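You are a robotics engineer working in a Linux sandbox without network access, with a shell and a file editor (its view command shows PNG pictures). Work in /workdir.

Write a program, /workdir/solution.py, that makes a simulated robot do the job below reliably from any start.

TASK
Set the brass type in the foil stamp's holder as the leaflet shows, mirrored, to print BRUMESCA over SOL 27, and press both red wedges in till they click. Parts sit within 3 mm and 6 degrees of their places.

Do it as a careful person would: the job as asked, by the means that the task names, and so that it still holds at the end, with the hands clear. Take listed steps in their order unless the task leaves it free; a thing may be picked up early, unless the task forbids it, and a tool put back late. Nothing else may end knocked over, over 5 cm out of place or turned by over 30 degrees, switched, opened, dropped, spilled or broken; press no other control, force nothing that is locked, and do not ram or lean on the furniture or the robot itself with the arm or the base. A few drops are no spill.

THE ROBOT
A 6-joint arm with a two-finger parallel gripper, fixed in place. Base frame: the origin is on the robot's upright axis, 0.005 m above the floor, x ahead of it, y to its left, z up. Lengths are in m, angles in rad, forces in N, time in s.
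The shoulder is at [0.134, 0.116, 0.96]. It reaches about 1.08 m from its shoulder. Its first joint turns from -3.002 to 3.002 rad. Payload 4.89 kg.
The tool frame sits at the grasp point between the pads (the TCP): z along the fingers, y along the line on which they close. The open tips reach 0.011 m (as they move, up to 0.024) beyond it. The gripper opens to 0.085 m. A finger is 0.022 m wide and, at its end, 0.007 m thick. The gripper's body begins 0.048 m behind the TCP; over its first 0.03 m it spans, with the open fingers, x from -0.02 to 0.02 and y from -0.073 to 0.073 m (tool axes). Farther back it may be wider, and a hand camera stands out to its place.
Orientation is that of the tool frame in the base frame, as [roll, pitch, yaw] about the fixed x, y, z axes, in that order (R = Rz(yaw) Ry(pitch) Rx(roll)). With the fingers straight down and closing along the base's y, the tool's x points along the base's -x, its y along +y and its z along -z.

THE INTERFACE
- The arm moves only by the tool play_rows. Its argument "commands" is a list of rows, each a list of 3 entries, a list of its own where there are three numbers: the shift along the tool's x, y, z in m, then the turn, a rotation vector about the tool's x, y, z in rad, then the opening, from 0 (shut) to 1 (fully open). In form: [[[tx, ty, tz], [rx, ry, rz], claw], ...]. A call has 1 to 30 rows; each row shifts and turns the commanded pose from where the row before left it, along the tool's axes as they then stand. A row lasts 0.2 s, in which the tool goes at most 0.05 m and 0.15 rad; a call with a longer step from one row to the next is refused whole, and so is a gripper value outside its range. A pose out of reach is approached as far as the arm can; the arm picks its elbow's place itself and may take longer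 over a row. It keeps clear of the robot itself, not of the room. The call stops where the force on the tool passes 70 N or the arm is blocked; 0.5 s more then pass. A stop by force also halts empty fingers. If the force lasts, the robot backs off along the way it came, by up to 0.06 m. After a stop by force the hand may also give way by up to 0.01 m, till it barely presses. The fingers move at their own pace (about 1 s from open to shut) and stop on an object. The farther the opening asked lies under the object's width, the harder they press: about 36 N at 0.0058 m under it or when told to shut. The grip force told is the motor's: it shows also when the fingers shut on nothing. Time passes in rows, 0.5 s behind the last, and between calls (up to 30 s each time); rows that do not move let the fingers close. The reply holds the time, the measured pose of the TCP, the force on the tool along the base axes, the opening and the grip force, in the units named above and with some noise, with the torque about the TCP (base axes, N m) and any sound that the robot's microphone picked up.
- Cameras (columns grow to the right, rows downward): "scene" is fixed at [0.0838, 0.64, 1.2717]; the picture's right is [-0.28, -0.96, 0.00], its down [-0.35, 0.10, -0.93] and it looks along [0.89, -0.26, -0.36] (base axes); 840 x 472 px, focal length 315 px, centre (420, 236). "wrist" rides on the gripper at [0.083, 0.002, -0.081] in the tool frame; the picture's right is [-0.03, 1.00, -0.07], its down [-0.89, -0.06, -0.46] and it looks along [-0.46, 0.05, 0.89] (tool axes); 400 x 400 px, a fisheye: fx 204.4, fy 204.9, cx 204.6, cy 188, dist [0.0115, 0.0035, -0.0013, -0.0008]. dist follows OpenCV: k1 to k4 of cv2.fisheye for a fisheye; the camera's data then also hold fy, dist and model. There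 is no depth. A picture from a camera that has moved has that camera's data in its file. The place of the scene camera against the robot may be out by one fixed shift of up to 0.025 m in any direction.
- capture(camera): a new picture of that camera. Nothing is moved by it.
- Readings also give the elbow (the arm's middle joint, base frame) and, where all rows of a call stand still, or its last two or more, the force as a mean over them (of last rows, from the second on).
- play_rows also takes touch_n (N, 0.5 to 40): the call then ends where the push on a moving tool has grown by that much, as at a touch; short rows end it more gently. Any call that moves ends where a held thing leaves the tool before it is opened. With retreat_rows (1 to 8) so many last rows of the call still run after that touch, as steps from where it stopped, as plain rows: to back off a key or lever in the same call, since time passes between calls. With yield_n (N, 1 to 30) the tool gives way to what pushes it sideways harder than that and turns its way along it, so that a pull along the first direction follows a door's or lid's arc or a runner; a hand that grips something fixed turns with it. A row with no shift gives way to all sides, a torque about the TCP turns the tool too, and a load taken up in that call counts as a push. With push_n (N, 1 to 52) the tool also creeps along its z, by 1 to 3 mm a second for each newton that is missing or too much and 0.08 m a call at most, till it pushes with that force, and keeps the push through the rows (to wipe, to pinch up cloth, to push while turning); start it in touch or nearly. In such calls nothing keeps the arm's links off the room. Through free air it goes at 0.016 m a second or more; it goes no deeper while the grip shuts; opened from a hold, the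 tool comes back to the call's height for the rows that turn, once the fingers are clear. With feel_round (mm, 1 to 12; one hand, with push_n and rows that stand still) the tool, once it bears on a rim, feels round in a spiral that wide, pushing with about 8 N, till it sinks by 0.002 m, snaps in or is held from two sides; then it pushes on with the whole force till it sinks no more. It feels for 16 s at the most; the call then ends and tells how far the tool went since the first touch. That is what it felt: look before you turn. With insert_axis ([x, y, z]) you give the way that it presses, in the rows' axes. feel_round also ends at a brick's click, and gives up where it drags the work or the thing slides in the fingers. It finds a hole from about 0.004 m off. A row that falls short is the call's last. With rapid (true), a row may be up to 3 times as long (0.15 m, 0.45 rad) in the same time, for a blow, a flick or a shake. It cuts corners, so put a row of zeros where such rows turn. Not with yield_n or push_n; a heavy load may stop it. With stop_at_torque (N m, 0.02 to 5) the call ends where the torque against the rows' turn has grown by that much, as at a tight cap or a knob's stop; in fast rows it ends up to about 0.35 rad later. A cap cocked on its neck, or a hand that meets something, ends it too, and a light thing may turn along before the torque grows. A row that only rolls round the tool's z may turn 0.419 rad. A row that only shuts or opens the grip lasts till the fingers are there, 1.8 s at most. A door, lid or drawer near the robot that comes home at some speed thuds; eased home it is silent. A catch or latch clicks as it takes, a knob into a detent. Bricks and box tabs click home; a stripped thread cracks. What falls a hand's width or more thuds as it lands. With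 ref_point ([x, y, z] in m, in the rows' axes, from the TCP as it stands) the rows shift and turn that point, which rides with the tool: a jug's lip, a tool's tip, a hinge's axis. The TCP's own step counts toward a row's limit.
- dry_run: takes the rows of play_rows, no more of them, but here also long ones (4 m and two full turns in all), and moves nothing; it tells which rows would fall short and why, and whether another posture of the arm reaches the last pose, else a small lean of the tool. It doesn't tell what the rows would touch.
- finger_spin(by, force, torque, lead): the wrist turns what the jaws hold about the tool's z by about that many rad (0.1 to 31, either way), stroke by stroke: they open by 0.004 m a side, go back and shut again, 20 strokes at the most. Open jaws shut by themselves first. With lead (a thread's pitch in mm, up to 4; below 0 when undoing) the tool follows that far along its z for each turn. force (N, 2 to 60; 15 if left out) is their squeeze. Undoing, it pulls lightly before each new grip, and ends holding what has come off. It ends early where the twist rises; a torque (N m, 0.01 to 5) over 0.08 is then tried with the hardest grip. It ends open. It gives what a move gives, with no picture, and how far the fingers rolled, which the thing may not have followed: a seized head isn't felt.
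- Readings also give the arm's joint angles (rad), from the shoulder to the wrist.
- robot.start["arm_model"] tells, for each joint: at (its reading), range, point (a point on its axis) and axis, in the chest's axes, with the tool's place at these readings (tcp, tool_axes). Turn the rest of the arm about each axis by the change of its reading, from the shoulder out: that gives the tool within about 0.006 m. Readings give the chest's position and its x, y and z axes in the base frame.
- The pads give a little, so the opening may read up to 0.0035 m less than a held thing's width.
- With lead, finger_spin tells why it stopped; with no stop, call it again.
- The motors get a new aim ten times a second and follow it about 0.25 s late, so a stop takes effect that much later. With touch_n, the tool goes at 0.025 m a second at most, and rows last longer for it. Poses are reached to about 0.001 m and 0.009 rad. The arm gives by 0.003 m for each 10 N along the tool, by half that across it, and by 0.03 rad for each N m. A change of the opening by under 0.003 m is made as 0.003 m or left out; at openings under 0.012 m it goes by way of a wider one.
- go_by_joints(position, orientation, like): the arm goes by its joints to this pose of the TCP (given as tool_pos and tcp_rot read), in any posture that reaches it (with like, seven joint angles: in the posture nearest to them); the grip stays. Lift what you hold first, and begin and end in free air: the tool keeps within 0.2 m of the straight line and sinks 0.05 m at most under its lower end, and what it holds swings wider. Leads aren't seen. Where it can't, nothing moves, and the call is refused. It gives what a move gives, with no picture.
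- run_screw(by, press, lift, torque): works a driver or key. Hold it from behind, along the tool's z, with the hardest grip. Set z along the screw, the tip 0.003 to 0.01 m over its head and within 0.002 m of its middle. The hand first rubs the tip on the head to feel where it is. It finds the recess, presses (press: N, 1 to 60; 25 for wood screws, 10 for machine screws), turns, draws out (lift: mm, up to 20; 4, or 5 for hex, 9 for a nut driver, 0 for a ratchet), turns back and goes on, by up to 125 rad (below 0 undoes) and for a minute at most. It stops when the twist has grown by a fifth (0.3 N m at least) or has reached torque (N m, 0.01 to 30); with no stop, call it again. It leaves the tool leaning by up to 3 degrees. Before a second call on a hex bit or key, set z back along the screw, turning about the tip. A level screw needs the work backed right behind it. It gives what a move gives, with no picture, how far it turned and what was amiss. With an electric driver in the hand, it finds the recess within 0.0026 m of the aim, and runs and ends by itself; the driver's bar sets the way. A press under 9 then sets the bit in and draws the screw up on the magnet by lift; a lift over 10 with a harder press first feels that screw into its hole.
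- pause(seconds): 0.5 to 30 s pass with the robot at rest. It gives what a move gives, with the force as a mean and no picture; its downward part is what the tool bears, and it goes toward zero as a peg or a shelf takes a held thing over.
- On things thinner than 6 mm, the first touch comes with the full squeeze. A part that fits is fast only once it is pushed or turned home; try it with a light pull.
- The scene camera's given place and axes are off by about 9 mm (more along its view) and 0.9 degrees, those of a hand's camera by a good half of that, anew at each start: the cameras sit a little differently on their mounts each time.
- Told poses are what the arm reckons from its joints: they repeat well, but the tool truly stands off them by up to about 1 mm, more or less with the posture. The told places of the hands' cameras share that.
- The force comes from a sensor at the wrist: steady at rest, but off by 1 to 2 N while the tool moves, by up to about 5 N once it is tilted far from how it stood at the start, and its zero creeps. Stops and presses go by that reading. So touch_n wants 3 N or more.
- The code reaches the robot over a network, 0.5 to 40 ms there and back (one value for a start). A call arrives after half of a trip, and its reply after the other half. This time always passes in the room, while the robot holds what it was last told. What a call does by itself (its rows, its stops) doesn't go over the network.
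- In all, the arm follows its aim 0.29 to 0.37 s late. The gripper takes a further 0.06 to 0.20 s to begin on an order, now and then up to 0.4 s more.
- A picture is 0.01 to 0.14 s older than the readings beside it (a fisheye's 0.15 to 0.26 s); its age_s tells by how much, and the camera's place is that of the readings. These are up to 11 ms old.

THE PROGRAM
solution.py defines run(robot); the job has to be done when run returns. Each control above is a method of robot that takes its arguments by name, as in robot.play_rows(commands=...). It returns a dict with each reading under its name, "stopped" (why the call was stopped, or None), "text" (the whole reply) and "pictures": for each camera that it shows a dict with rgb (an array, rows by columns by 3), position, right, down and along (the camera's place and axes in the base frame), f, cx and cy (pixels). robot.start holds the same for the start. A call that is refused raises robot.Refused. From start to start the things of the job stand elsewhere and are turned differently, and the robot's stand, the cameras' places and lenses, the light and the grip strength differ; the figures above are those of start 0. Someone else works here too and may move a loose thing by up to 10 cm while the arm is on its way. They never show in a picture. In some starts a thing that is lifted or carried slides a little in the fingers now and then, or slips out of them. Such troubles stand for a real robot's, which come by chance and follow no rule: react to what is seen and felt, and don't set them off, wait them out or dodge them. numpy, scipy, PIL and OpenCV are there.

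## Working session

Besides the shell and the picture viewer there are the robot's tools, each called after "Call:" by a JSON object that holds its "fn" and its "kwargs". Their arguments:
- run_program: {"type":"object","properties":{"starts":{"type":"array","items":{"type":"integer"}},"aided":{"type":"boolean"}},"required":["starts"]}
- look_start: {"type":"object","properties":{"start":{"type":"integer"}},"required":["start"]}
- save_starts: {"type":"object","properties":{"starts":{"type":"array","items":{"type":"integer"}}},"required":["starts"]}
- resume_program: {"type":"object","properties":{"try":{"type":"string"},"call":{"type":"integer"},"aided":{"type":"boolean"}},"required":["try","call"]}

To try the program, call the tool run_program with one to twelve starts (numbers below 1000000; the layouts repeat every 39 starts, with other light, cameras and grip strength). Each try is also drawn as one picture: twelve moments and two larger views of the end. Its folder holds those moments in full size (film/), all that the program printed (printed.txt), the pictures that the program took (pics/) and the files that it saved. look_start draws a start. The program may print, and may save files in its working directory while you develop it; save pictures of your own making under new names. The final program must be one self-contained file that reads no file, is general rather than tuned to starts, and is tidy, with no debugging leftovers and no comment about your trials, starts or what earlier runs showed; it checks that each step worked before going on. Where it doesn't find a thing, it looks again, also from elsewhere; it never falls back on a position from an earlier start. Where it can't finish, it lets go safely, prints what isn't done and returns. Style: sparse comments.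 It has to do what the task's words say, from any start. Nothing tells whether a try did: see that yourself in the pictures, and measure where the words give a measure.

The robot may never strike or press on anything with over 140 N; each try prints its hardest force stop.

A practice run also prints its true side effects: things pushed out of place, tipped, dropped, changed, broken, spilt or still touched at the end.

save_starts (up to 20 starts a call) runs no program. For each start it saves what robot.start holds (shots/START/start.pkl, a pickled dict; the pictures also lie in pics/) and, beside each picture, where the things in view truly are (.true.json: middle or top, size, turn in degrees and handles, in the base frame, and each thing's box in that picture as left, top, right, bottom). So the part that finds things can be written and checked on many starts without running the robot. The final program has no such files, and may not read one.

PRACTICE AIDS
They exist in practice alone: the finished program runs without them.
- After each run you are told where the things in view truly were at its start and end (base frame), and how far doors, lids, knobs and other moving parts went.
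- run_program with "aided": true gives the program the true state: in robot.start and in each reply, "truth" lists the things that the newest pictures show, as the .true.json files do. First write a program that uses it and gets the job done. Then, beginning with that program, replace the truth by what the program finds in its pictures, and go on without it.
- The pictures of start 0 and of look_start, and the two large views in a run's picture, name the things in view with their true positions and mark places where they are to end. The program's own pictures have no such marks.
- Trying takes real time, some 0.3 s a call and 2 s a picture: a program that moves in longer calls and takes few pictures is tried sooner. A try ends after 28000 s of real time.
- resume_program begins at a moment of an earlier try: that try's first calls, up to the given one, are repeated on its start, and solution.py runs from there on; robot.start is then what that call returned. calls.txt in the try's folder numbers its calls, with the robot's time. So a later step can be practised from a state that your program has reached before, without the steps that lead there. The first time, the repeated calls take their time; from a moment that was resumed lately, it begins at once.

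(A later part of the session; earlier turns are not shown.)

```bash
cd /workdir && ls dev && wc -l dev/p[0-9]*.py && cat dev/p0_head.py dev/p1_arm.py
```

```text
base0.py
build.sh
collect.py
devlog.py
ed.py
exp1.py
exp2.py
exp3.py
find0.py
fitgeom.py
glyphs0.py
ld.py
lib.py
p0_head.py
p1_arm.py
p2_cam.py
p3_holder.py
p4_type.py
p5_solid.py
p6_survey.py
p7_bench.py
p8_plan.py
p9_job.py
sum.sh
util.py
   10 dev/p0_head.py
  145 dev/p1_arm.py
  146 dev/p2_cam.py
  135 dev/p3_holder.py
  107 dev/p4_type.py
   71 dev/p5_solid.py
   67 dev/p6_survey.py
  189 dev/p7_bench.py
  105 dev/p8_plan.py
  393 dev/p9_job.py
 1368 total
"""Sets the brass type BRUMESCA / SOL 27 in the foil stamp's holder and locks both lines with their wedges."""
from collections import Counter
from functools import cached_property, lru_cache
from itertools import islice, product

import cv2
import numpy as np
from numpy.linalg import norm
from scipy.ndimage import binary_fill_holes, map_coordinates
from scipy.spatial.transform import Rotation
UP = np.array([0.0, 0.0, 1.0])
FULL_OPEN = 0.085


class Trouble(Exception):
    pass


class Missing(Trouble):
    pass


def turn(axis, angle):
    return Rotation.from_rotvec(np.eye(3)[axis] * angle).as_matrix()


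def spin(vector):
    return Rotation.from_rotvec(vector).as_matrix()


def rotvec(R):
    return Rotation.from_matrix(R).as_rotvec()


def wrap(angle):
    return (angle + np.pi) % (2 * np.pi) - np.pi


def heading(v):
    return np.arctan2(v[1], v[0])


def pointing(yaw, lean=0.0):
    """Fingers down, the camera's side towards yaw; a positive lean raises the camera."""
    return turn(2, yaw) @ np.diag([1.0, -1.0, -1.0]) @ turn(1, lean)


def tip_reach(opening):
    return np.interp(opening, [0, 0.02, 0.04, 0.06, 0.085], [0.0236, 0.0232, 0.0215, 0.018, 0.011])


class Arm:
    """Keeps the commanded pose (aim) beside the measured one and turns goals into rows."""

    def __init__(self, robot):
        self.robot = robot
        start = robot.start
        model = start["arm_model"]
        point, axis = np.array(model["point"]), np.array(model["axis"])
        self.shoulder = np.array(start["chest position"]) + point[0]
        self.offset = (point[6] - point[0]) @ axis[1]
        self.span = sum(norm(np.cross(point[b] - point[a], axis[1])) for a, b in ((1, 3), (3, 4)))
        self.wrist_link = abs((point[6] - point[4]) @ axis[5])
        self.hand_link = abs((np.array(model["tcp"]) - point[5]) @ axis[6])
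        self.clicks = 0
        self.read(start)
        self.opening = min(self.width, FULL_OPEN)
        self.aim_p, self.aim_R = self.p, self.R

    def read(self, reply):
        self.reply = reply
        self.p = np.array(reply["tool_pos"])
        self.R = Rotation.from_euler("xyz", reply["tcp_rot"]).as_matrix()
        self.force = np.array(reply["force"])
        self.width = reply["grip_width"]
        self.clicks += any(sound in str(reply.get("heard")) for sound in ("snap", "click"))

    def posture(self, p, R):
        """Base turn, the wrist's distance out, TCP height, and the three wrist angles."""
        c = p - self.hand_link * R[:, 2] - self.shoulder
        out = np.sqrt(max(c[0] ** 2 + c[1] ** 2 - self.offset ** 2, 1e-6))
        base = heading(c) - np.arctan2(self.offset, out)
        pitch, side, roll = Rotation.from_matrix(turn(2, -base) @ R @ np.diag([-1.0, 1.0, -1.0])).as_euler("YXZ")
        return np.array([base, out - self.wrist_link * np.cos(pitch), p[2], pitch, side, roll])

    def pose(self, posture):
        base, out, height, pitch, side, roll = posture
        R = turn(2, base) @ Rotation.from_euler("YXZ", [pitch, side, roll]).as_matrix() @ np.diag([-1.0, 1.0, -1.0])
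        p = self.shoulder + turn(2, base) @ [out + self.wrist_link * np.cos(pitch), self.offset, 0]
        p = p + self.hand_link * R[:, 2]
        return np.array([p[0], p[1], height]), R

    def reaches(self, p, R):
        _, out, _, pitch, side, roll = self.posture(p, R)
        rise = p[2] - self.hand_link * R[2, 2] + self.wrist_link * np.sin(pitch) - self.shoulder[2]
        return 0.16 < np.hypot(out, rise) < self.span - 0.005 and abs(roll) < 2.95 and abs(side) < 1.25

    def links(self, p, R):
        """Points along the wrist and the forearm."""
        base, _, _, pitch, _, _ = self.posture(p, R)
        outer = p - self.hand_link * R[:, 2]
        inner = outer - self.wrist_link * (turn(2, base) @ turn(1, pitch))[:, 0]
        forearm = inner - self.offset * turn(2, base)[:, 1]
        return np.array([outer, inner, (inner + forearm) / 2, forearm, 0.85 * forearm + 0.15 * self.shoulder])

    def path(self, goal, start=None, step=0.04):
        a = self.posture(*(start or (self.aim_p, self.aim_R)))
        b = self.posture(*goal)
        probe = [self.pose(a + (b - a) * t) for t in np.linspace(0, 1, 7)]
        rows = 6 * max(max(norm(q[0] - p[0]) / step, norm(rotvec(p[1].T @ q[1])) / 0.135)
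                       for p, q in zip(probe, probe[1:]))
        n = max(1, int(np.ceil(rows - 1e-6)))
        return [self.pose(a + (b - a) * (i + 1) / n) for i in range(n)]

    def play(self, poses, **options):
        """Follows the poses; True if the arm was stopped or fell short."""
        for first in range(0, len(poses), 30):
            chain = [(self.aim_p, self.aim_R)] + poses[first:first + 30]
            rows = [[(Ra.T @ (pb - pa)).tolist(), rotvec(Ra.T @ Rb).tolist(), float(self.opening / FULL_OPEN)]
                    for (pa, Ra), (pb, Rb) in zip(chain, chain[1:])]
            self.read(self.robot.play_rows(commands=rows, **options))
            self.aim_p, self.aim_R = chain[-1]
            if self.reply["stopped"]:
                self.aim_p, self.aim_R = self.stop_pose(chain)
                return True
            if "push_n" in options or norm(self.p - self.aim_p) > 0.005 or norm(rotvec(self.R.T @ self.aim_R)) > 0.04:
                self.aim_p, self.aim_R = self.p, self.R
                return True
        return False

    def stop_pose(self, chain):
        if "row's line" not in self.reply["stopped"]:
            return self.p, self.R
        options = []
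        for (pa, Ra), (pb, Rb) in zip(chain, chain[1:]):
            t = np.clip((self.p - pa) @ (pb - pa) / (norm(pb - pa) ** 2 + 1e-12), 0, 1)
            options.append((pa + t * (pb - pa), Ra @ spin(t * rotvec(Ra.T @ Rb))))
        return min(options, key=lambda o: norm(o[0] - self.p) + 0.1 * norm(rotvec(o[1].T @ self.R)))

    def go(self, p, R=None, step=0.04, rest=0, **options):
        goal = (np.array(p, float), self.aim_R if R is None else R)
        return self.play(self.path(goal, step=step) + [goal] * rest, **options)

    def shift(self, by, **options):
        return self.go(self.aim_p + by, **options)

    def reach(self, p, R=None, **options):
        """Goes to a pose nearby, allowing for how far the tool now stands off its aim."""
        self.aim_p = self.aim_p + 0.7 * (self.p - self.aim_p)
        self.aim_R = self.aim_R @ spin(0.3 * rotvec(self.aim_R.T @ self.R))
        return self.go(p, R, **options)

    def grip(self, opening, rest=0):
        self.opening = opening
        self.play([(self.aim_p, self.aim_R)] * (1 + rest))
```

```bash
cd /workdir && cat dev/p9_job.py
```

```text
LINES = ([*"BRUMESCA", WEDGE], [*"SOL", BLANK, *"27", WEDGE])
PITCH = 0.0162
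SLOTS = [(sort, np.array([((len(line) - 1) / 2 - i) * PITCH, y, PLATE[2] + rest_height(sort, np.eye(3))]))
         for line, (y, _) in zip(LINES, CHANNELS) for i, sort in enumerate(line)]
LOOKING = 0.04


class Searcher:
    """Moves the camera over the bench and works out what lies there."""

    def __init__(self, rig):
        self.rig, self.arm = rig, rig.arm
        self.bench = Bench(rig.arm, rig.holder)
        self.held = self.hold = None

    def travel(self, p, R, rest=0):
        poses = self.bench.route((p, R), self.held)
        if self.arm.play(poses + poses[-1:] * rest):
            raise Trouble("the arm was stopped on its way")

    def follow_held(self):
        self.held.p, self.held.R = self.arm.p + self.arm.R @ self.hold[0], self.arm.R @ self.hold[1]

    def look(self, p, R):
        self.travel(p, R, rest=2)
        view = self.rig.picture()
        if self.held:
            self.follow_held()
        self.bench.update(view, self.held)
        return view

    def look_at(self, target, offset):
        camera, bench = self.rig.camera, self.bench
        self.arm.opening = LOOKING
        clear = camera.clear_of_hand(LOOKING, 0.003)
        around = grid(target, np.eye(3), 3, 3, 0.022).reshape(-1, 3)
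        for eye, R in bench.vantage(target, offset):
            p = eye - R @ camera.place
            p[2] = max(p[2], bench.level + 0.068)
            in_view = map_coordinates(clear, camera.pixels((around - p) @ R).T[::-1], order=0).all()
            if in_view and bench.gap(p, R, LOOKING) > 0.008:
                return self.look(p, R)
        return None

    def look_down(self, target, attempt=0):
        return self.look_at(target, turn(2, 2.4 * attempt) @ [0.03 * (attempt > 0), 0, 0.13])

    def survey(self, y, height):
        for x in (0.29, 0.1, -0.1, -0.3):
            self.look_at(self.bench.point(x, y + 0.05, 0), self.bench.axes @ [0, -0.05, height])

    def likeness(self, part, sort):
        """How promising a patch looks as a part of this sort."""
        if part.sort:
            score = float(part.sort == sort or (part.sort == SLUG and (sort != BLANK or part.askew)))
        elif sort == WEDGE:
            score = 0.8
        else:
            if part.readings is None:
                part.readings = read_face(part.view, part.p + FIELD * UP, shifts=10)
            best = part.readings[0][0]
            score = max([2 * r[0] - best for r in part.readings if r[3] == sort] + [min(1.15 - best, 0.55)])
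        return score - 0.1 * norm(self.bench.local(part.p)) - 0.08 * part.failures

    def inspect(self, part):
        """Looks at a part from close by to find its sort and pose."""
        bench = self.bench
        part.sort, part.askew = None, False
        top = self.look_down(part.p, part.failures)
        if top is not None and part in bench.loose:
            if bench.beside_holder(part.p) > 0.005:
                self.read_type(part, top) or self.read_shape(part, top)
            if part.sort is None and bench.beside_holder(part.p) < 0.016:
                self.read_askew(part, top)
        part.failures += part.sort is None

    def read_type(self, part, top):
        if part.colour == "brass":
            face = np.array([*part.p[:2], self.bench.level + rest_height(SLUG, np.eye(3)) + FIELD])
            score, middle, R, sort = read_face(top, face, shifts=10)[0]
            if score > 0.78:
                part.sort, part.p, part.R = sort, middle - FIELD * UP, R
        return part.sort

    def side_views(self, p, yaw):
        """Slanting views from both ends of a heading, the robot's end first."""
        side = turn(2, yaw)[:, 0]
        side = side * np.sign(side @ (self.arm.shoulder - p))
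        for offset in (0.12 * side, -0.12 * side, turn(2, 0.6) @ side * 0.1):
            view = self.look_at(p, offset + 0.13 * UP)
            if view is not None:
                yield view

    def read_shape(self, part, top):
        sorts = [WEDGE] if part.colour == "red" else [BLANK, SLUG]
        p, yaw = square_up(top, sorts[0], np.array([*part.p[:2], self.bench.level + 0.009]))
        poses = resting_poses(sorts, p, yaw, self.bench.level)
        fits = [[fit_solid(top, *pose) for pose in poses]]
        for quarter in (0, np.pi / 2):
            tries = []
            for view in self.side_views(p, yaw + quarter):
                tries.append([fit_solid(view, *pose) for pose in poses])
                if min(fit[0] for fit in tries[-1]) < 0.5:
                    break
            fits += sorted(tries, key=lambda row: min(fit[0] for fit in row))[:1]
        misfits = np.array([[fit[0] for fit in row] for row in fits])
        best = np.argmin((misfits / np.maximum(misfits.min(axis=1, keepdims=True), 0.3) ** 2).sum(axis=0))
        good = [row[best] for row in fits if row[best][0] < 0.6]
        self.shape_note = misfits, best, poses
        if len(good) >= 2 and all(norm(fit[1] - good[0][1]) < 0.005 for fit in good):
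            part.sort, (_, part.p, part.R) = poses[best][0], good[0]
            if part.sort == SLUG:
                self.find_face(part)
        return part.sort

    def find_face(self, part):
        """Settles at which end a toppled slug has its letter."""
        scores = {1: 0.0, -1: 0.1}
        if abs(part.R[2, 2]) < 0.5:
            scores = {1: 0.55, -1: 0.55}
            for view in self.side_views(part.p, heading(part.R[:, 2])):
                end = int(np.sign((view.eye - part.p) @ part.R[:, 2]))
                scores[end] = read_face(view, part.p + end * 0.0113 * part.R[:, 2], end * part.R[:, 2], 6)[0][0]
                if scores[end] > 0.75:
                    break
        if scores[-1] > scores[1]:
            part.p, part.R = part.p - 0.0015 * part.R[:, 2], part.R @ turn(0, np.pi)

    def read_askew(self, part, top):
        """The rough place of a part that lies on or against the holder."""
        shape = WEDGE if part.colour == "red" else BLANK
        p, yaw = square_up(top, shape, part.p)
        sight = (top.eye - p) / (top.eye - p)[2]
        places = p + np.outer(self.bench.level + np.arange(0.01, 0.05, 0.002) - p[2], sight)
        cost = np.zeros(len(places))
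        for quarter in (0, np.pi / 2):
            for view in islice(self.side_views(p, yaw + quarter), 2):
                for i, place in enumerate(places):
                    errors, seen = outline_errors(view, shape, place, turn(2, yaw))
                    cost[i] += np.where(seen, np.minimum(abs(errors), 6), 3).mean()
        if part in self.bench.loose:
            part.sort = WEDGE if part.colour == "red" else SLUG
            part.p, part.R, part.askew = places[cost.argmin()], turn(2, yaw), True

    def find(self, sort):
        """The next part to handle for a sort: one of that sort, or a toppled slug that may be."""
        for looks, least, sweep in ((3, 0.45, None), (8, 0.3, (-0.1, 0.2)), (12, 0.2, (0.03, 0.2)), (25, -1, (-0.16, 0.24))):
            if sweep:
                self.survey(*sweep)
            tried = []
            for _ in range(looks):
                parts = [part for part in self.bench.loose if part.colour == colour_of(sort) and part not in tried]
                part = max(parts, key=lambda part: self.likeness(part, sort), default=None)
                if part is None or self.likeness(part, sort) < least:
                    break
                tried.append(part)
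                self.inspect(part)
                if part.sort == sort or (part.sort == SLUG and (sort != BLANK or part.askew)):
                    return part
        raise Missing("it is not to be seen")


class Setter(Searcher):
    """Fills the slots in their order and locks each line."""

    def __init__(self, rig):
        super().__init__(rig)
        self.locked = 0

    def track(self, view, part, turning=True):
        """Where a part is now, given about where it should be; None if it is not there."""
        if part.sort in STROKES:
            score, middle, _ = fit_face(view, part.sort, part.p + FIELD * part.R[:, 2], part.R)
            if score > 0.7:
                return middle - FIELD * part.R[:, 2]
        else:
            misfit, p, _ = fit_solid(view, part.sort, part.p, part.R, turning)
            if misfit < 0.7:
                return p
        errors, seen = outline_errors(view, part.sort, part.p, part.R)
        return part.p if np.sum(seen & (abs(errors) < 2.5)) >= 0.35 * seen.sum() else None

    def rise(self):
        return self.arm.go(above(self.bench, self.arm.aim_p), step=0.015)

    def take(self, part, grasp):
        arm = self.arm
        arm.opening = grasp.opening
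        view = self.look(above(self.bench, grasp.p), grasp.R)
        p = part.p if part.askew else self.track(view, part)
        if p is None or norm(p - part.p) > 0.004:
            raise Trouble("it is no longer where it was seen")
        goal = grasp.p + 0.5 * (p - part.p)
        if arm.reach(goal, grasp.R, step=0.003, touch_n=6):
            if arm.p[2] > goal[2] + 0.004:
                raise Trouble("the fingers met something on the way down")
            arm.shift(0.001 * UP)
        middle, axes = hold_of(part, grasp)
        self.hold = middle + (goal - arm.p) @ grasp.R * [1, 0, 1], axes
        arm.grip(0.0 if part.askew else grasp.width - 0.007, rest=1)
        if arm.width < 0.008 or not (part.askew or -0.004 < arm.width - grasp.width < 0.003):
            arm.grip(grasp.opening)
            raise Trouble("the fingers did not close on it squarely")
        self.held, self.held_width = part, arm.width
        if self.rise() or not self.holding():
            raise Trouble("it did not lift")

    def holding(self):
        return self.held is not None and self.arm.width > max(self.held_width - 0.0055, 0.006)

    def release(self, slack):
        self.follow_held()
        self.arm.grip(self.arm.width + slack, rest=1)
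        self.held = None
        self.rise()

    def lay_aside(self, R=None):
        """Stands the held part on a free spot, with the tool tilted like R."""
        arm, bench, part = self.arm, self.bench, self.held
        opening = arm.width + SLACK
        for _ in range(3):
            goal = landing(bench, part, self.hold, arm.aim_R if R is None else R, opening, bench.free_spots(part))
            if goal is None:
                break
            p, R = goal
            self.look(above(bench, p), R)
            if bench.gap(p, R, opening, part) > 0:
                if not arm.reach(p + 0.01 * UP, R, step=0.004, touch_n=6):
                    arm.shift(-0.022 * UP, step=0.0015, touch_n=4)
                self.release(SLACK)
                part.p[2] = bench.level + 0.011
                return
        raise Trouble("there is no room to put it down")

    def holder_in(self, view):
        pose, agreement = fit_holder(view, self.bench.holder, firm=(300, 300, 3e4, 100))
        return pose if agreement > 0.4 and norm(pose[:2] - self.bench.holder[:2]) < 0.004 else self.bench.holder

    def insert(self, place):
        """Lowers the held part into the channel a little short of its place and slides it up to the line."""
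        arm, bench, part = self.arm, self.bench, self.held
        along, across = bench.axes.T[:2]
        R = bench.axes @ self.hold[1].T
        run_in = 0.0006 if part.sort == WEDGE else 0.004
        view = self.look(above(bench, bench.point(*place) - run_in * along - R @ self.hold[0]), R)
        p = self.track(view, part, turning=False)
        self.in_hand = None if p is None else (p - part.p) @ bench.axes
        if p is None or abs((p - part.p) @ along) > 0.0028 or not self.holding():
            raise Trouble("it has slid in the fingers")
        seat = holder_points(self.holder_in(view), place) - R @ self.hold[0] - 0.5 * along * ((p - part.p) @ along)
        for back, aside in ((0, 0), (0, 0.0009), (0, -0.0009), (0.0015, 0), (0.0015, 0.0018), (0.0015, -0.0018)):
            entry = seat - (run_in + back) * along + aside * across
            arm.reach(entry + 0.012 * UP, R, step=0.004, touch_n=7)
            arm.reach(entry - 0.009 * UP, R, step=0.0016, touch_n=7)
            self.seat_note.append((arm.p - entry) @ bench.axes)
            if arm.p[2] - seat[2] < (0.0045 if part.sort == WEDGE else 0.003):
                break
        else:
            raise Trouble("it does not go into the channel")
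        if part.sort != WEDGE:
            arm.shift(0.0012 * UP)
            arm.shift(along * ((seat - arm.p) @ along + 0.0007), step=0.0016, touch_n=4)
        self.release(0.008)

    def sits(self, view, index):
        """Whether a view shows the right part, the right way round, in a slot."""
        sort, place = SLOTS[index]
        holder = self.holder_in(view)
        p, axes = holder_points(holder, place), turn(2, holder[3])
        if sort in STROKES:
            score, middle, R, read = read_face(view, p + FIELD * UP, shifts=5)[0]
            good, middle = score > 0.7 and read == sort, middle - FIELD * UP
        else:
            others = [(part.sort, part.p, part.R) for i, part in enumerate(self.bench.set) if i != index]
            view.free = view.clear & ~self.bench.cover(view, others, 3)
            score, middle, R = fit_solid(view, sort, p, axes)
            good = score < 0.9
        facing = R[:, 0] @ axes[:, 0]
        self.sit_note = round(score, 2), (middle - p) @ axes, np.degrees(heading(R[:, 0] @ axes))
        return good and norm(middle - p) < 0.0026 and (abs(facing) if sort in REVERSIBLE else facing) > np.cos(0.1)

    def confirm(self, index):
        views = (self.look_down(self.bench.point(*SLOTS[index][1]), attempt) for attempt in range(3))
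        return any(view is not None and self.sits(view, index) for view in views)

    def proofread(self):
        """Checks the open line; from its first wrong part on, the parts count as loose again."""
        bench = self.bench
        indices = [i for i in range(self.locked, len(bench.set)) if SLOTS[i][0] in STROKES]
        view = self.look_down(np.mean([bench.set[i].p for i in indices], axis=0)) if indices else None
        for index in indices:
            if not (view is not None and self.sits(view, index) or self.confirm(index)):
                self.unset(index)
                return False
        return True

    def unset(self, index):
        self.bench.loose += self.bench.set[index:]
        del self.bench.set[index:]

    def press(self):
        """Presses the line's wedge with the shut fingers till it clicks."""
        arm, bench = self.arm, self.bench
        head = bench.set[-1].p - SET_BACK * bench.axes[:, 0] + (0.012 + tip_reach(0)) * UP
        R = min((pointing(bench.holder[3] + yaw) for yaw in (0, np.pi)), key=lambda R: abs(arm.posture(head, R)[5]))
        arm.opening = 0.0
        self.travel(above(bench, head), R, rest=4)
        arm.reach(head - 0.008 * UP, R, step=0.002, touch_n=4)
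        if abs(arm.p[2] - head[2]) < 0.005:
            for force in (15, 28, 40, 52):
                if arm.clicks == self.clicks_before:
                    arm.play([(arm.aim_p, arm.aim_R)] * 8, push_n=force)
        arm.shift(0.04 * UP, step=0.015)
        self.rise()
        if arm.clicks == self.clicks_before:
            self.unset(len(bench.set) - 1)
            raise Trouble("it did not click")
        self.locked = len(bench.set)

    def move(self, part):
        grasp, R = plan_move(self.bench, part)
        self.take(part, grasp)
        self.lay_aside(R)

    def clear_holder(self):
        """Takes one stray part off the holder; False if there is none."""
        bench = self.bench
        strays = [part for part in bench.loose if bench.beside_holder(part.p) < -0.005 and part.failures < 4]
        for part in sorted(strays, key=lambda part: bench.local(part.p)[0]):
            self.inspect(part)
            if part.askew:
                part.failures += 1
                self.move(part)
                part.failures = 0
                return True
        return False

    def fill_slot(self):
        """Sets the next part, or brings it a step nearer to being set."""
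        bench, index = self.bench, len(self.bench.set)
        sort, place = SLOTS[index]
        part = self.find(sort)
        grasp = setting_grasp(bench, part) if part.failures < 2 else None
        try:
            self.take(part, grasp) if grasp else self.move(part)
        except Trouble:
            part.failures += 1
            raise
        part.failures = 0
        if grasp:
            self.clicks_before = self.arm.clicks
            self.insert(place)
            if self.arm.clicks == self.clicks_before and not self.confirm(index):
                raise Trouble("it does not sit in its place")
            part.p, part.R = bench.point(*place), bench.axes
            bench.set.append(part)
            bench.loose = [other for other in bench.loose if norm((other.p - part.p)[:2]) > 0.014]

    def recover(self):
        """Gets the hand up and empty after a setback."""
        arm, bench = self.arm, self.bench
        if self.held and not self.holding():
            self.follow_held()
            lost, self.held = self.held, None
            bench.loose = [part for part in bench.loose if part is not lost]
            self.rise()
            self.look_at(np.array([*lost.p[:2], bench.level]), 0.2 * UP)
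        elif arm.p[2] < bench.level + 0.066:
            self.rise()
        if self.held:
            self.lay_aside()

    def work(self):
        steps, reason = Counter(), None
        while self.locked < len(SLOTS):
            index = len(self.bench.set)
            steps[index] += 1
            if steps[index] > 20:
                raise Trouble(reason or "it cannot be brought into its place")
            try:
                if reason:
                    self.recover()
                    self.proofread()
                    reason = None
                elif index > self.locked and SLOTS[index - 1][0] == WEDGE:
                    if self.proofread():
                        self.press()
                elif not self.clear_holder():
                    self.fill_slot()
            except (Trouble, self.rig.robot.Refused) as trouble:
                reason = str(trouble)
                self.trouble_note(trouble)
                steps[index] += 4 * isinstance(trouble, Missing)
```

```bash
cd /workdir && cat dev/p2_cam.py dev/p3_holder.py dev/p6_survey.py
```

```text
class Camera:
    """The hand camera's lens and its place in the tool frame."""

    def __init__(self, picture, p, R):
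        self.f = np.array([picture["f"], picture["fy"]])
        self.centre = np.array([picture["cx"], picture["cy"]])
        self.dist = np.array(picture["dist"])
        axes = np.column_stack([picture["right"], picture["down"], picture["along"]])
        self.told = R.T @ (picture["position"] - p), spin(rotvec(R.T @ axes))
        self.correct(np.zeros(6))
        rows, columns = picture["rgb"].shape[:2]
        xy = (np.dstack(np.meshgrid(np.arange(columns), np.arange(rows))) - self.centre) / self.f
        radius = norm(xy, axis=2) + 1e-9
        angle = radius
        for _ in range(8):
            angle = radius / self.stretch(np.minimum(angle, 1.3))
        self.rays = np.dstack([xy * (np.sin(angle) / radius)[..., None], np.cos(angle)])
        lit = cv2.medianBlur(picture["rgb"].max(axis=2), 5) > 30
        self.field = angle < np.percentile(angle[lit], 99.5) - 0.02

    def correct(self, error):
        self.error = error
        self.place, self.axes = self.told[0] + error[:3], spin(error[3:]) @ self.told[1]

    def stretch(self, angle):
        return 1 + angle ** 2 * np.polyval(self.dist[::-1], angle ** 2)

    def pixels(self, tool_points):
        q = (tool_points - self.place) @ self.axes
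        radius = np.hypot(q[..., 0], q[..., 1]) + 1e-12
        angle = np.minimum(np.arctan2(radius, q[..., 2]), 1.6)
        return self.centre + self.f * q[..., :2] * (angle * self.stretch(angle) / radius)[..., None]

    def clear_of_hand(self, opening, margin):
        d = self.rays @ self.axes.T
        clear = self.field.copy()
        tip = tip_reach(opening)
        for x in np.linspace(-0.0115, 0.0115, 7):
            q = self.place + d * ((x - self.place[0]) / np.minimum(d[..., 0], -1e-6))[..., None]
            y, back = abs(q[..., 1]) - opening / 2, tip + margin - q[..., 2]
            clear &= ~((back > 0) & (y > -margin) & (y < 0.008 + 0.15 * back + margin))
        return clear & ~((back > 0.034) & (y > -margin - 0.6 * (back - 0.034))) & (q[..., 2] > margin - 0.046)


class View:
    def __init__(self, camera, rgb, p, R, opening):
        self.camera, self.p, self.R, self.opening = camera, p, R, opening
        self.rgb = rgb.astype(np.float32)
        self.grey = self.rgb.mean(axis=2)
        self.warm = self.rgb[..., :2].mean(axis=2)
        self.clear = camera.clear_of_hand(opening, 0.0012 if camera.error.any() else 0.007)
        self.free = self.clear

    @property
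    def eye(self):
        return self.p + self.R @ self.camera.place

    @cached_property
    def tones(self):
        """The picture at twice its size, as red, green and blue against the bench's own."""
        usable = self.clear & (blur(self.rgb, 1.5).max(axis=2) < 243)
        bench = np.median(self.rgb[usable & (self.grey >= np.percentile(self.grey[usable], 70))], axis=0)
        rgb = cv2.resize(blur(self.rgb, 0.6), None, fx=2, fy=2)
        tones = (rgb + 12) / (bench + 12)
        return np.moveaxis(np.where(rgb > 248, tones.max(axis=2, keepdims=True), tones), 2, 0)

    @cached_property
    def plain(self):
        r, g, b = self.tones
        return (r < 1.13 * g) & (g < 1.13 * b)

    @cached_property
    def masks(self):
        def grown(core, chroma):
            pale = chroma > np.maximum(0.11, 0.5 * cv2.dilate(chroma, np.ones((7, 7))))
            pale = cv2.morphologyEx((core | pale).astype(np.uint8), cv2.MORPH_CLOSE, np.ones((5, 5)))
            labels = cv2.connectedComponents(pale)[1]
            return binary_fill_holes(np.isin(labels, np.unique(labels[core])) & (pale > 0)).astype(np.uint8)

        r, g, b = self.tones
        reddish = np.log(r / g) > 1.5 * np.log(g / b)
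        return {"brass": grown((g > 1.27 * b) & (r > 1.4 * b) & ~reddish, (np.minimum(r, g) - b) * ~reddish),
                "red": grown((r > 1.43 * g) & reddish, (r - np.maximum(g, b)) * reddish)}

    @cached_property
    def depths(self):
        """How many pixels each place lies inside a patch of each colour; negative outside."""
        def inside(mask):
            return np.maximum(cv2.distanceTransform(mask, cv2.DIST_L2, 5) - 0.5, 0).clip(max=200) / 2
        return {colour: cv2.resize(inside(mask) - inside(1 - mask), None, fx=0.5, fy=0.5, interpolation=cv2.INTER_AREA)
                for colour, mask in self.masks.items()}

    def pixels(self, points):
        return self.camera.pixels((points - self.p) @ self.R)

    def sample(self, image, points):
        """The image's values at a grid of points, and which of them are in view."""
        uv = self.pixels(points).astype(np.float32)
        seen = cv2.remap(self.clear.astype(np.uint8), uv, None, cv2.INTER_NEAREST) > 0
        return cv2.remap(image, uv, None, cv2.INTER_CUBIC), seen

    def on_level(self, column, row, height):
        d = self.camera.rays[row, column] @ (self.R @ self.camera.axes).T
        return self.eye + d * ((height - self.eye[2]) / np.minimum(d[..., 2], -1e-3))[..., None]


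def grid(centre, axes, columns, rows, pitch):
    u, v = np.meshgrid((np.arange(columns) - (columns - 1) / 2) * pitch, (np.arange(rows) - (rows - 1) / 2) * pitch)
    return centre + u[..., None] * axes[:, 0] + v[..., None] * axes[:, 1]


def blur(image, sigma):
    return cv2.GaussianBlur(image.astype(np.float32), (0, 0), sigma)


def solve(residual, x, scale, prior=None, rounds=3, step=1e-5):
    """Gauss-Newton with Cauchy weights; prior is (mean, weight) for each unknown."""
    x = np.array(x, float)
    mean, weight = prior or (x, np.full(len(x), 1e-2))
    hold = np.diag(np.square(weight))
    for _ in range(rounds):
        r = residual(x)
        J = np.column_stack([(residual(x + e) - residual(x - e)) / (2 * step) for e in np.eye(len(x)) * step])
        dx = np.zeros(len(x))
        for _ in range(6):
            Jw = J.T / (1 + ((r + J @ dx) / scale) ** 2)
            dx = -np.linalg.solve(Jw @ J + hold, Jw @ r + hold @ (x - mean))
        x = x + dx
    return x


def find_edges(view, image, points, along, towards, reach, contrast):
    """For each model point, the nearby pixel where the image rises most in the given direction."""
    uv = view.pixels(points)
    t = view.pixels(points + along * 1e-4) - uv
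    n = np.column_stack([t[:, 1], -t[:, 0]]) / (norm(t, axis=1)[:, None] + 1e-12)
    n *= np.sign(np.sum(n * (view.pixels(points + towards * 1e-4) - uv), axis=1))[:, None]
    steps = np.arange(-reach - 0.75, reach + 0.76, 0.25)
    line = (uv[:, None] + n[:, None] * steps[:, None]).astype(np.float32)
    profile = map_coordinates(image, [line[..., 1], line[..., 0]], order=3)
    rise = profile[:, 4:] - profile[:, :-4]
    i, k = np.arange(len(uv)), rise[:, 1:-1].argmax(axis=1) + 1
    a, b, c = rise[i, k - 1], rise[i, k], rise[i, k + 1]
    offset = steps[k + 2] + 0.25 * np.clip(0.5 * (a - c) / np.minimum(a - 2 * b + c, -1e-9), -1, 1)
    seen = cv2.remap(view.clear.astype(np.uint8), line, None, cv2.INTER_NEAREST).all(axis=1)
    return uv + n * offset[:, None], n, seen & (b > contrast) & (b >= a) & (b >= c), seen
# The holder's frame: on the bench under its middle, x away from the wedges, y towards the long channel.
PLATE = (0.0998, 0.0498, 0.012)
EAR = (0.1216, 0.011, 0.0043)
RAIL_TOP, RAIL_INNER, RAIL_OUTER, END_RAIL = 0.021, 0.0115, 0.0155, 0.0054
CHANNELS = ((0.027, 0.0733), (-0.027, 0.057))
MARK = (0.0085, 0.006, 0.008)


def holder_points(pose, points):
    return pose[:3] + np.asarray(points) @ turn(2, pose[3]).T


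def holder_edges(eye):
    """Points on the edges seen from eye: place, direction, the lighter side, and kind (plate, rail, red mark)."""
    edges = []

    def add(axis, lighter, at, low, high, z, kind):
        n = max(3, int((high - low) / 0.004))
        e = np.zeros((n, 10))
        e[:, axis], e[:, 1 - axis], e[:, 2] = at, np.linspace(low, high, n), z
        e[:, 4 - axis], e[:, 6 + axis], e[:, 9] = 1, lighter, kind
        edges.append(e)

    for s in (-1, 1):
        def outside(axis, at, z):
            return s * (eye[axis] - at) / (eye[2] - z)

        if outside(0, s * PLATE[0], PLATE[2]) < 0.03:
            add(0, s, s * PLATE[0], -0.045, -0.02, PLATE[2], 0)
            add(0, s, s * PLATE[0], 0.02, 0.045, PLATE[2], 0)
        if -0.6 < outside(1, s * PLATE[1], PLATE[2]) < 0.03:
            add(1, s, s * PLATE[1], -0.094, 0.094, PLATE[2], 0)
        if outside(0, s * EAR[0], EAR[2]) < 0.03:
            add(0, s, s * EAR[0], -0.008, 0.008, EAR[2], 0)
        for y, half in CHANNELS:
            if s * y < 0 or -0.6 < outside(1, y + s * RAIL_OUTER, RAIL_TOP) < 0.3:
                add(1, -s, y + s * RAIL_OUTER, -half, half, RAIL_TOP, 1)
            if outside(1, y + s * RAIL_INNER, RAIL_TOP) < 0.8:
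                add(1, s, y + s * RAIL_INNER, 0.003 - half, half - 0.003, RAIL_TOP, 1)
            add(0, -s, s * (half + END_RAIL), y - 0.012, y + 0.012, RAIL_TOP, 1)
            if outside(0, s * half, RAIL_TOP) < 0.8:
                add(0, s, s * half, y - 0.008, y + 0.008, RAIL_TOP, 1)
            mark = MARK[0] - half
            if abs(eye[1] - y) < 0.7 * eye[2] and (s > 0 or eye[0] > mark):
                add(0, -s, mark + s * MARK[1], y - 0.004, y + 0.004, PLATE[2], 2)
    return np.vstack(edges)


def band(image, pitch):
    return blur(image, 1.0) - blur(image, 0.012 / pitch)


def holder_pattern(yaw, pitch, eye):
    n = int(0.132 / pitch) * 2 + 1
    rim = grid(RAIL_TOP * UP, turn(2, -yaw), 3 * n, 3 * n, pitch / 3)
    eye = turn(2, -yaw) @ eye

    def box(y, a, b, z):
        q = eye + (rim - eye) * (eye[2] - z) / (eye[2] - RAIL_TOP)
        return (abs(q[..., 0]) < a) & (abs(q[..., 1] - y) < b)

    def shrink(image):
        return cv2.resize(image.astype(np.float32), (n, n), interpolation=cv2.INTER_AREA)

    shade = np.where(box(0, *PLATE) | box(0, *PLATE[:2], 0) | box(0, *EAR), 0.4, 1.0)
    for y, half in CHANNELS:
        shade[box(y, half + END_RAIL, RAIL_OUTER, RAIL_TOP) & ~box(y, half, RAIL_INNER, RAIL_TOP)] = 1.05
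    area = shrink(box(0, 0.118, 0.064, 0.008))
    pattern = band(shrink(shade), pitch) * area
    return pattern / norm(pattern), area


def match_holder(view, centre, size, yaws, pitch):
    """The best match of the holder's look within a square of the bench: score and pose."""
    n = int(size / pitch)
    points = grid(centre + RAIL_TOP * UP, np.eye(3), n, n, pitch)
    image, seen = view.sample(view.grey, points)
    weight = seen.astype(np.float32)
    fill = blur(image * weight, 5) / (blur(weight, 5) + 1e-4)
    image = band(np.where(seen, image, fill), pitch) * weight
    best = (-1.0, None)
    for yaw in yaws:
        pattern, area = holder_pattern(yaw, pitch, view.eye - centre)
        score = cv2.filter2D(image, -1, pattern) / np.sqrt(cv2.filter2D(image * image + 9, -1, area))
        _, top, _, (u, v) = cv2.minMaxLoc(score)
        if top > best[0]:
            best = top, np.array([*points[v, u, :2], centre[2], yaw])
    return best


def trace_holder(view, pose, reach):
    R = turn(2, pose[3])
    edges = holder_edges((view.eye - pose[:3]) @ R)
    parts, in_view = [], 0
    for image, e in ((view.grey, edges[edges[:, 9] < 2]), (view.rgb[..., 0] - view.rgb[..., 1], edges[edges[:, 9] == 2])):
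        if len(e):
            uv, n, found, seen = find_edges(view, blur(image, 0.7), holder_points(pose, e[:, :3]),
                                            e[:, 3:6] @ R.T, e[:, 6:9] @ R.T, reach, 5)
            parts.append(np.column_stack([e[:, :3], uv, n, e[:, 9]])[found])
            in_view += seen.sum()
    return np.vstack(parts), in_view


def edge_errors(view, pose, trace):
    return np.sum((view.pixels(holder_points(pose, trace[:, :3])) - trace[:, 3:5]) * trace[:, 5:7], axis=1)


def fit_holder(view, pose, reaches=(4, 3, 2), firm=(1, 1, 30, 1)):
    """The holder's pose from one view, and the share of its edges that agree."""
    prior = (pose, np.array(firm, float))
    for reach in reaches:
        trace, in_view = trace_holder(view, pose, reach)
        pose = solve(lambda x: edge_errors(view, x, trace), pose, reach / 4, prior)
    return pose, np.sum(abs(edge_errors(view, pose, trace)) < 0.8) / max(in_view, 60)


def calibrate(views, poses, height):
    """Fits the camera's mounting error and the holder's pose to several views of the holder."""
    camera = views[0].camera
    x = np.concatenate([camera.error, poses[0], [0, 0]])
    x[8] = height
    mean = np.concatenate([np.zeros(6), x[6:]])
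    weight = np.array([200] * 3 + [100] * 3 + [1, 1, 3e4, 1, 1, 1], float)

    def residual(x):
        camera.correct(x[:6])
        spread = np.array([x[10], x[11], 0])
        return np.concatenate([edge_errors(v, x[6:10], t) + spread[t[:, 7].astype(int)] for v, t in zip(views, traces)])

    for reach, scale in ((2, 10), (3, 1), (2, 0.4)):
        traces = [trace_holder(v, pose, reach)[0] for v, pose in zip(views, poses)]
        x = solve(residual, x, scale, (mean, weight))
        misfit = np.median(abs(residual(x)))
        poses = [x[6:10]] * len(views)
    return x[6:10], misfit
BENCH_GUESS = 0.74


class Rig:
    """The arm with its hand camera, and the holder as they have found it."""

    def __init__(self, robot):
        self.robot, self.arm = robot, Arm(robot)
        self.camera = Camera(robot.start["pictures"]["wrist"], self.arm.p, self.arm.R)
        self.holder = None

    def picture(self):
        rgb = self.robot.capture(camera="wrist")["pictures"]["wrist"]["rgb"]
        return View(self.camera, rgb, self.arm.p, self.arm.R, self.arm.width)

    def view_from(self, p, R):
        self.arm.go(p, R, rest=1)
        return self.picture()

    def polar(self, bearing, distance, height):
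        return self.arm.shoulder * [1, 1, 0] + turn(2, bearing) @ [distance, 0, height]

    def find_holder(self):
        ahead = heading(self.arm.p - self.arm.shoulder)
        for bearings in (ahead + np.array([0, 0.5, -0.5]), np.linspace(-0.7, 1.6, 6), np.linspace(1.4, -0.5, 5)):
            guesses = []
            for bearing in np.clip(bearings, -0.95, 1.75):
                view = self.view_from(self.polar(bearing, 0.62, BENCH_GUESS + 0.28), pointing(bearing + np.pi, -0.3))
                score, pose = match_holder(view, self.polar(bearing, 0.72, BENCH_GUESS), 0.8,
                                           bearing + np.radians(np.arange(-150, 20, 4)), 0.003)
                pose, agreement = fit_holder(view, pose)
                guesses.append((score + agreement, pose))
            for _, pose in sorted(guesses, key=lambda g: -g[0])[:2]:
                bearing = np.clip(heading(pose[:3] - self.arm.shoulder), -0.95, 1.75)
                view = self.view_from(self.polar(bearing, 0.66, BENCH_GUESS + 0.24), pointing(bearing + np.pi, -0.25))
                score, pose = match_holder(view, np.array([*pose[:2], BENCH_GUESS]), 0.36,
                                           pose[3] + np.radians(np.arange(-8, 9, 2)), 0.002)
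                pose, agreement = fit_holder(view, pose)
                if score > 0.5 and agreement > 0.5:
                    return pose
        raise Trouble("the holder is not to be seen")

    def feel_bench(self, pose):
        """The bench's height, from a light touch on the holder's plate."""
        arm = self.arm
        arm.opening = 0.0
        arm.go(holder_points(pose, [0.081, CHANNELS[1][0], 0.065]), pointing(pose[3] - np.pi / 2), rest=4)
        touched = arm.shift(-0.05 * UP, step=0.0015, touch_n=4)
        height = arm.p[2] - tip_reach(0) - PLATE[2]
        arm.shift(0.05 * UP)
        if not touched or abs(height - pose[2]) > 0.015:
            raise Trouble("the holder's plate is not where it was seen")
        return height

    def measure_holder(self):
        pose = self.find_holder()
        views, poses = [], []
        for yaw, height in ((0, 0.13), (-1.57, 0.1), (-0.8, 0.08), (1.57, 0.1), (0.8, 0.08), (0, 0.07)):
            R = pointing(pose[3] - np.pi / 2 + yaw)
            views.append(self.view_from(pose[:3] + height * UP - 0.02 * R[:, 0], R))
            guess = match_holder(views[-1], pose[:3], 0.3, [pose[3]], 0.0015)[1]
            poses.append(fit_holder(views[-1], guess, (6, 4, 3, 2))[0])
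            pose = poses[0]
        pose, _ = calibrate(views, poses, np.median([p[2] for p in poses]))
        self.holder, misfit = calibrate(views, [pose] * len(views), self.feel_bench(pose))
        if misfit > 0.6:
            raise Trouble("the views of the holder do not agree")
```

```bash
cd /workdir && cat dev/p4_type.py dev/p5_solid.py
```

```text
def arc(x, y, rx, ry, start, end):
    return [(x + rx * np.cos(a), y + ry * np.sin(a)) for a in np.radians(np.linspace(start, end, 25))]


# Strokes in mm as they print; the faces carry them mirrored. P and 4 are the spare sorts.
STROKES = {
    "A": [[(-4.5, -6.7), (0, 6.7), (4.5, -6.7)], [(-3.2, -3), (3.2, -3)]],
    "B": [[(-4.5, -6.7), (-4.5, 6.7)] + arc(0.4, 3.3, 3.3, 3.4, 90, -90) + [(-4.5, -0.1)]
          + arc(0.9, -3.4, 3.5, 3.3, 90, -90) + [(-4.5, -6.7)]],
    "C": [arc(0.3, 0, 4.8, 6.7, 41, 319)],
    "E": [[(4.4, 6.7), (-4.5, 6.7), (-4.5, -6.7), (4.4, -6.7)], [(-4.5, 0), (2.6, 0)]],
    "L": [[(-4.5, 6.7), (-4.5, -6.7), (4.5, -6.7)]],
    "M": [[(-4.9, -6.7), (-4.9, 6.7), (0, -2.1), (4.9, 6.7), (4.9, -6.7)]],
    "O": [arc(0, 0, 4.6, 6.7, 0, 360)],
    "P": [[(-4.5, -6.7), (-4.5, 6.7)] + arc(0.7, 3.1, 3.7, 3.6, 90, -90) + [(-4.5, -0.5)]],
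    "R": [[(-4.5, -6.7), (-4.5, 6.7)] + arc(0.8, 3.35, 3.5, 3.35, 90, -90) + [(-4.5, 0)], [(0.4, 0), (4.5, -6.7)]],
    "S": [arc(0, 3.35, 4.3, 3.35, 20, 270) + arc(0, -3.35, 4.3, 3.35, 90, -160)],
    "U": [[(-4.5, 6.7)] + arc(0, -2.3, 4.5, 4.4, 180, 360) + [(4.5, 6.7)]],
    "2": [arc(0, 2.8, 4.3, 3.9, 165, -40) + [(-4.5, -6.7), (4.5, -6.7)]],
    "4": [[(2.8, -6.7), (2.8, 6.7), (-4.5, -3.2), (5.0, -3.2)]],
    "7": [[(-4.5, 6.7), (4.5, 6.7), (-1.4, -6.7)]],
}
FACE_PITCH, FACE_SIZE = 0.0006, 43
RELIEF, STROKE_WIDTH = 1.7, 2.35


def unit(values):
    values = values - values.mean()
    return values / (norm(values) + 1e-6)


def face_area(yaw):
    q = grid(np.zeros(3), turn(2, -yaw), FACE_SIZE, FACE_SIZE, FACE_PITCH)
    return (abs(q[..., 0]) < 0.008) & (abs(q[..., 1]) < 0.01)


def face_pattern(sort, yaw, slope, softness):
    """A face with its raised letter, seen from the grid's x side at a slope and blurred by softness mm."""
    n, scale = 4 * FACE_SIZE, 0.004 / FACE_PITCH
    image = np.full((n, n), 150, np.uint8)

    def drawn(points, height=0.0):
        xy = (np.array(points) * [-1, 1]) @ turn(2, yaw)[:2, :2].T - [height * slope, 0]
        return np.int32(np.round((xy * scale + (n - 1) / 2) * 16))

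    cv2.fillPoly(image, [drawn([(-7.3, -9.2), (7.3, -9.2), (7.3, 9.2), (-7.3, 9.2)])], 0, shift=4)
    for height, shade in ((0, 190), (RELIEF, 255)):
        cv2.polylines(image, [drawn(s, height) for s in STROKES[sort]], False, shade, round(STROKE_WIDTH * scale), shift=4)
    image = cv2.resize(image.astype(np.float32), (FACE_SIZE, FACE_SIZE), interpolation=cv2.INTER_AREA)
    sigma = softness * scale / 4
    return cv2.GaussianBlur(image, (0, 0), sigma * np.hypot(1, slope), sigmaY=sigma)


@lru_cache(maxsize=None)
def face_bank(slope, softness):
    yaws = np.radians(np.arange(0, 360, 10))
    areas = np.array([face_area(yaw).ravel() for yaw in yaws])
    patterns = np.zeros((len(STROKES),) + areas.shape, np.float32)
    for (i, sort), (j, yaw) in product(enumerate(STROKES), enumerate(yaws)):
        patterns[i, j, areas[j]] = unit(face_pattern(sort, yaw, slope, softness).ravel()[areas[j]])
    return yaws, areas.astype(np.float32), patterns


def sight_on(view, point, normal):
    """Axes on a face with x towards the camera, the slope of the line of sight, and the blur there in mm."""
    d = view.eye - point
    y = np.cross(normal, d) + 1e-9
    axes = np.column_stack([np.cross(y, normal), y, normal * norm(y)]) / norm(y)
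    return axes, min(norm(y) / max(d @ normal, 1e-3), 2.0), 3.6 * norm(d)


def fit_face(view, sort, middle, R):
    """Shifts and turns a face in its plane till it matches best: correlation, middle and axes."""
    axes, slope, softness = sight_on(view, middle, R[:, 2])
    yaw = heading(R[:, 0] @ axes)

    def sample(x):
        return view.sample(view.warm, grid(middle + axes[:, :2] @ x[:2], axes @ turn(2, 100 * x[2]),
                                           FACE_SIZE, FACE_SIZE, FACE_PITCH))

    area = face_area(yaw)
    seen = sample(np.zeros(3))[1] & area
    if seen.sum() < 0.6 * area.sum():
        return 0.0, middle, R
    pattern = unit(face_pattern(sort, yaw, slope, softness)[seen])
    x = solve(lambda x: unit(sample(x)[0][seen]) - pattern, np.zeros(3), 1.0, rounds=4, step=1e-4)
    return float(unit(sample(x)[0][seen]) @ pattern), middle + axes[:, :2] @ x[:2], axes @ turn(2, yaw + 100 * x[2])


def read_face(view, near, normal=UP, shifts=8):
    """The likeliest readings of a face around a point, best first: correlation, middle, axes and sort."""
    axes, slope, softness = sight_on(view, near, normal)
    n, half = FACE_SIZE + 2 * shifts, FACE_SIZE // 2
    points = grid(near, axes, n, n, FACE_PITCH)
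    image = view.sample(view.warm, points)[0]
    windows = np.lib.stride_tricks.sliding_window_view(image - image.mean(), (FACE_SIZE, FACE_SIZE))
    windows = windows.reshape(-1, FACE_SIZE ** 2).T
    yaws, areas, patterns = face_bank(min(round(slope / 0.4), 3) * 0.4, 0.5 if softness < 0.7 else 0.9)
    count = areas.sum(axis=1)[:, None]
    spread = np.sqrt(np.maximum(areas @ windows ** 2 - (areas @ windows) ** 2 / count, 0) + 16 * count)
    scores = (patterns.reshape(-1, FACE_SIZE ** 2) @ windows).reshape(len(STROKES), len(yaws), -1) / spread
    peaks = scores.max(axis=2)
    peaks[(peaks < np.roll(peaks, 1, axis=1)) | (peaks < np.roll(peaks, -1, axis=1))] = 0
    middles, sorts = points[half:-half, half:-half].reshape(-1, 3), list(STROKES)
    readings = [(*fit_face(view, sorts[i], middles[scores[i, j].argmax()], axes @ turn(2, yaws[j])), sorts[i])
                for i, j in zip(*np.unravel_index(np.argsort(-peaks, axis=None)[:4], peaks.shape))]
    return sorted(readings, key=lambda r: -r[0])
# A part's frame: at its middle, x along the line of type, y towards the letter's top, z out of the face or head.
BLANK, WEDGE, SLUG = "blank", "wedge", "slug"
REVERSIBLE = ("S", "O", BLANK, WEDGE)
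FIELD = 0.0105


def colour_of(sort):
    return "red" if sort == WEDGE else "brass"


@lru_cache(maxsize=None)
def corners(sort):
    profile = {WEDGE: [(0.008, 0.0105), (0.0065, -0.0045), (0.00475, -0.0105)],
               BLANK: [(0.008, 0.009), (0.008, -0.009)]}.get(sort, [(0.008, FIELD), (0.008, -0.012)])
    return np.array([(side * x, y, z) for x, z in profile for side in (-1, 1) for y in (-0.01, 0.01)])


def rest_height(sort, R):
    return -(corners(sort) @ R[2]).min()


def attitudes(sort):
    if sort == WEDGE:
        return [turn(1, np.pi / 2 - 0.1), np.eye(3), turn(0, np.pi / 2), turn(0, np.pi)]
    return [np.eye(3), turn(1, np.pi / 2), turn(0, np.pi / 2)]


def outline(view, sort, p, R):
    uv = view.pixels(p + corners(sort) @ R.T)
    middle = uv.mean(axis=0)
    a = uv[cv2.convexHull(uv.astype(np.float32), returnPoints=False).ravel()] - middle
    normals = (np.roll(a, -1, axis=0) - a)[:, ::-1] * [1, -1]
    angles = np.linspace(0, 2 * np.pi, 48, endpoint=False)
    spokes = np.column_stack([np.cos(angles), np.sin(angles)])
    return middle + spokes / (spokes @ normals.T / (np.sum(normals * a, axis=1) + 1e-12)).max(axis=1)[:, None]


def outline_errors(view, sort, p, R):
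    """How far inside its colour's patch each point of a part's outline lies, in pixels, and which can be judged."""
    at = outline(view, sort, p, R).T[::-1]
    return map_coordinates(view.depths[colour_of(sort)], at, order=1), map_coordinates(view.free, at, order=0)


def fit_solid(view, sort, p, R, turning=True):
    """Slides and turns a part onto its outline: misfit in pixels, middle and axes."""
    seen = outline_errors(view, sort, p, R)[1]
    if seen.sum() < 14:
        return 2.5, p, R

    def posed(x):
        return p + [x[0], x[1], 0], turn(2, 100 * x[2] * turning) @ R

    def residual(x):
        return outline_errors(view, sort, *posed(x))[0][seen] - 150 * x[3]

    x = np.zeros(4)
    for scale, rounds in ((3.0, 3), (0.7, 2)):
        x = solve(residual, x, scale, (x * [1, 1, 1, 0], np.full(4, 1000.0)), rounds, 1e-4)
    return (float(np.mean(np.minimum(abs(residual(x)), 2.5))), *posed(x))


def square_up(view, sort, near):
    """A part's middle, and the heading of one of its sides."""
    fits = [fit_solid(view, sort, near, turn(2, yaw) @ attitudes(sort)[0]) for yaw in np.arange(6) * np.pi / 6]
    _, p, R = min(fits, key=lambda fit: fit[0])
    return p, heading(R[:, 1])


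def resting_poses(sorts, p, yaw, ground):
    return [(sort, np.array([p[0], p[1], ground + rest_height(sort, R)]), turn(2, yaw + quarter * np.pi / 2) @ R)
            for sort in sorts for R in attitudes(sort) for quarter in range(4 if sort == WEDGE else 2)]
```

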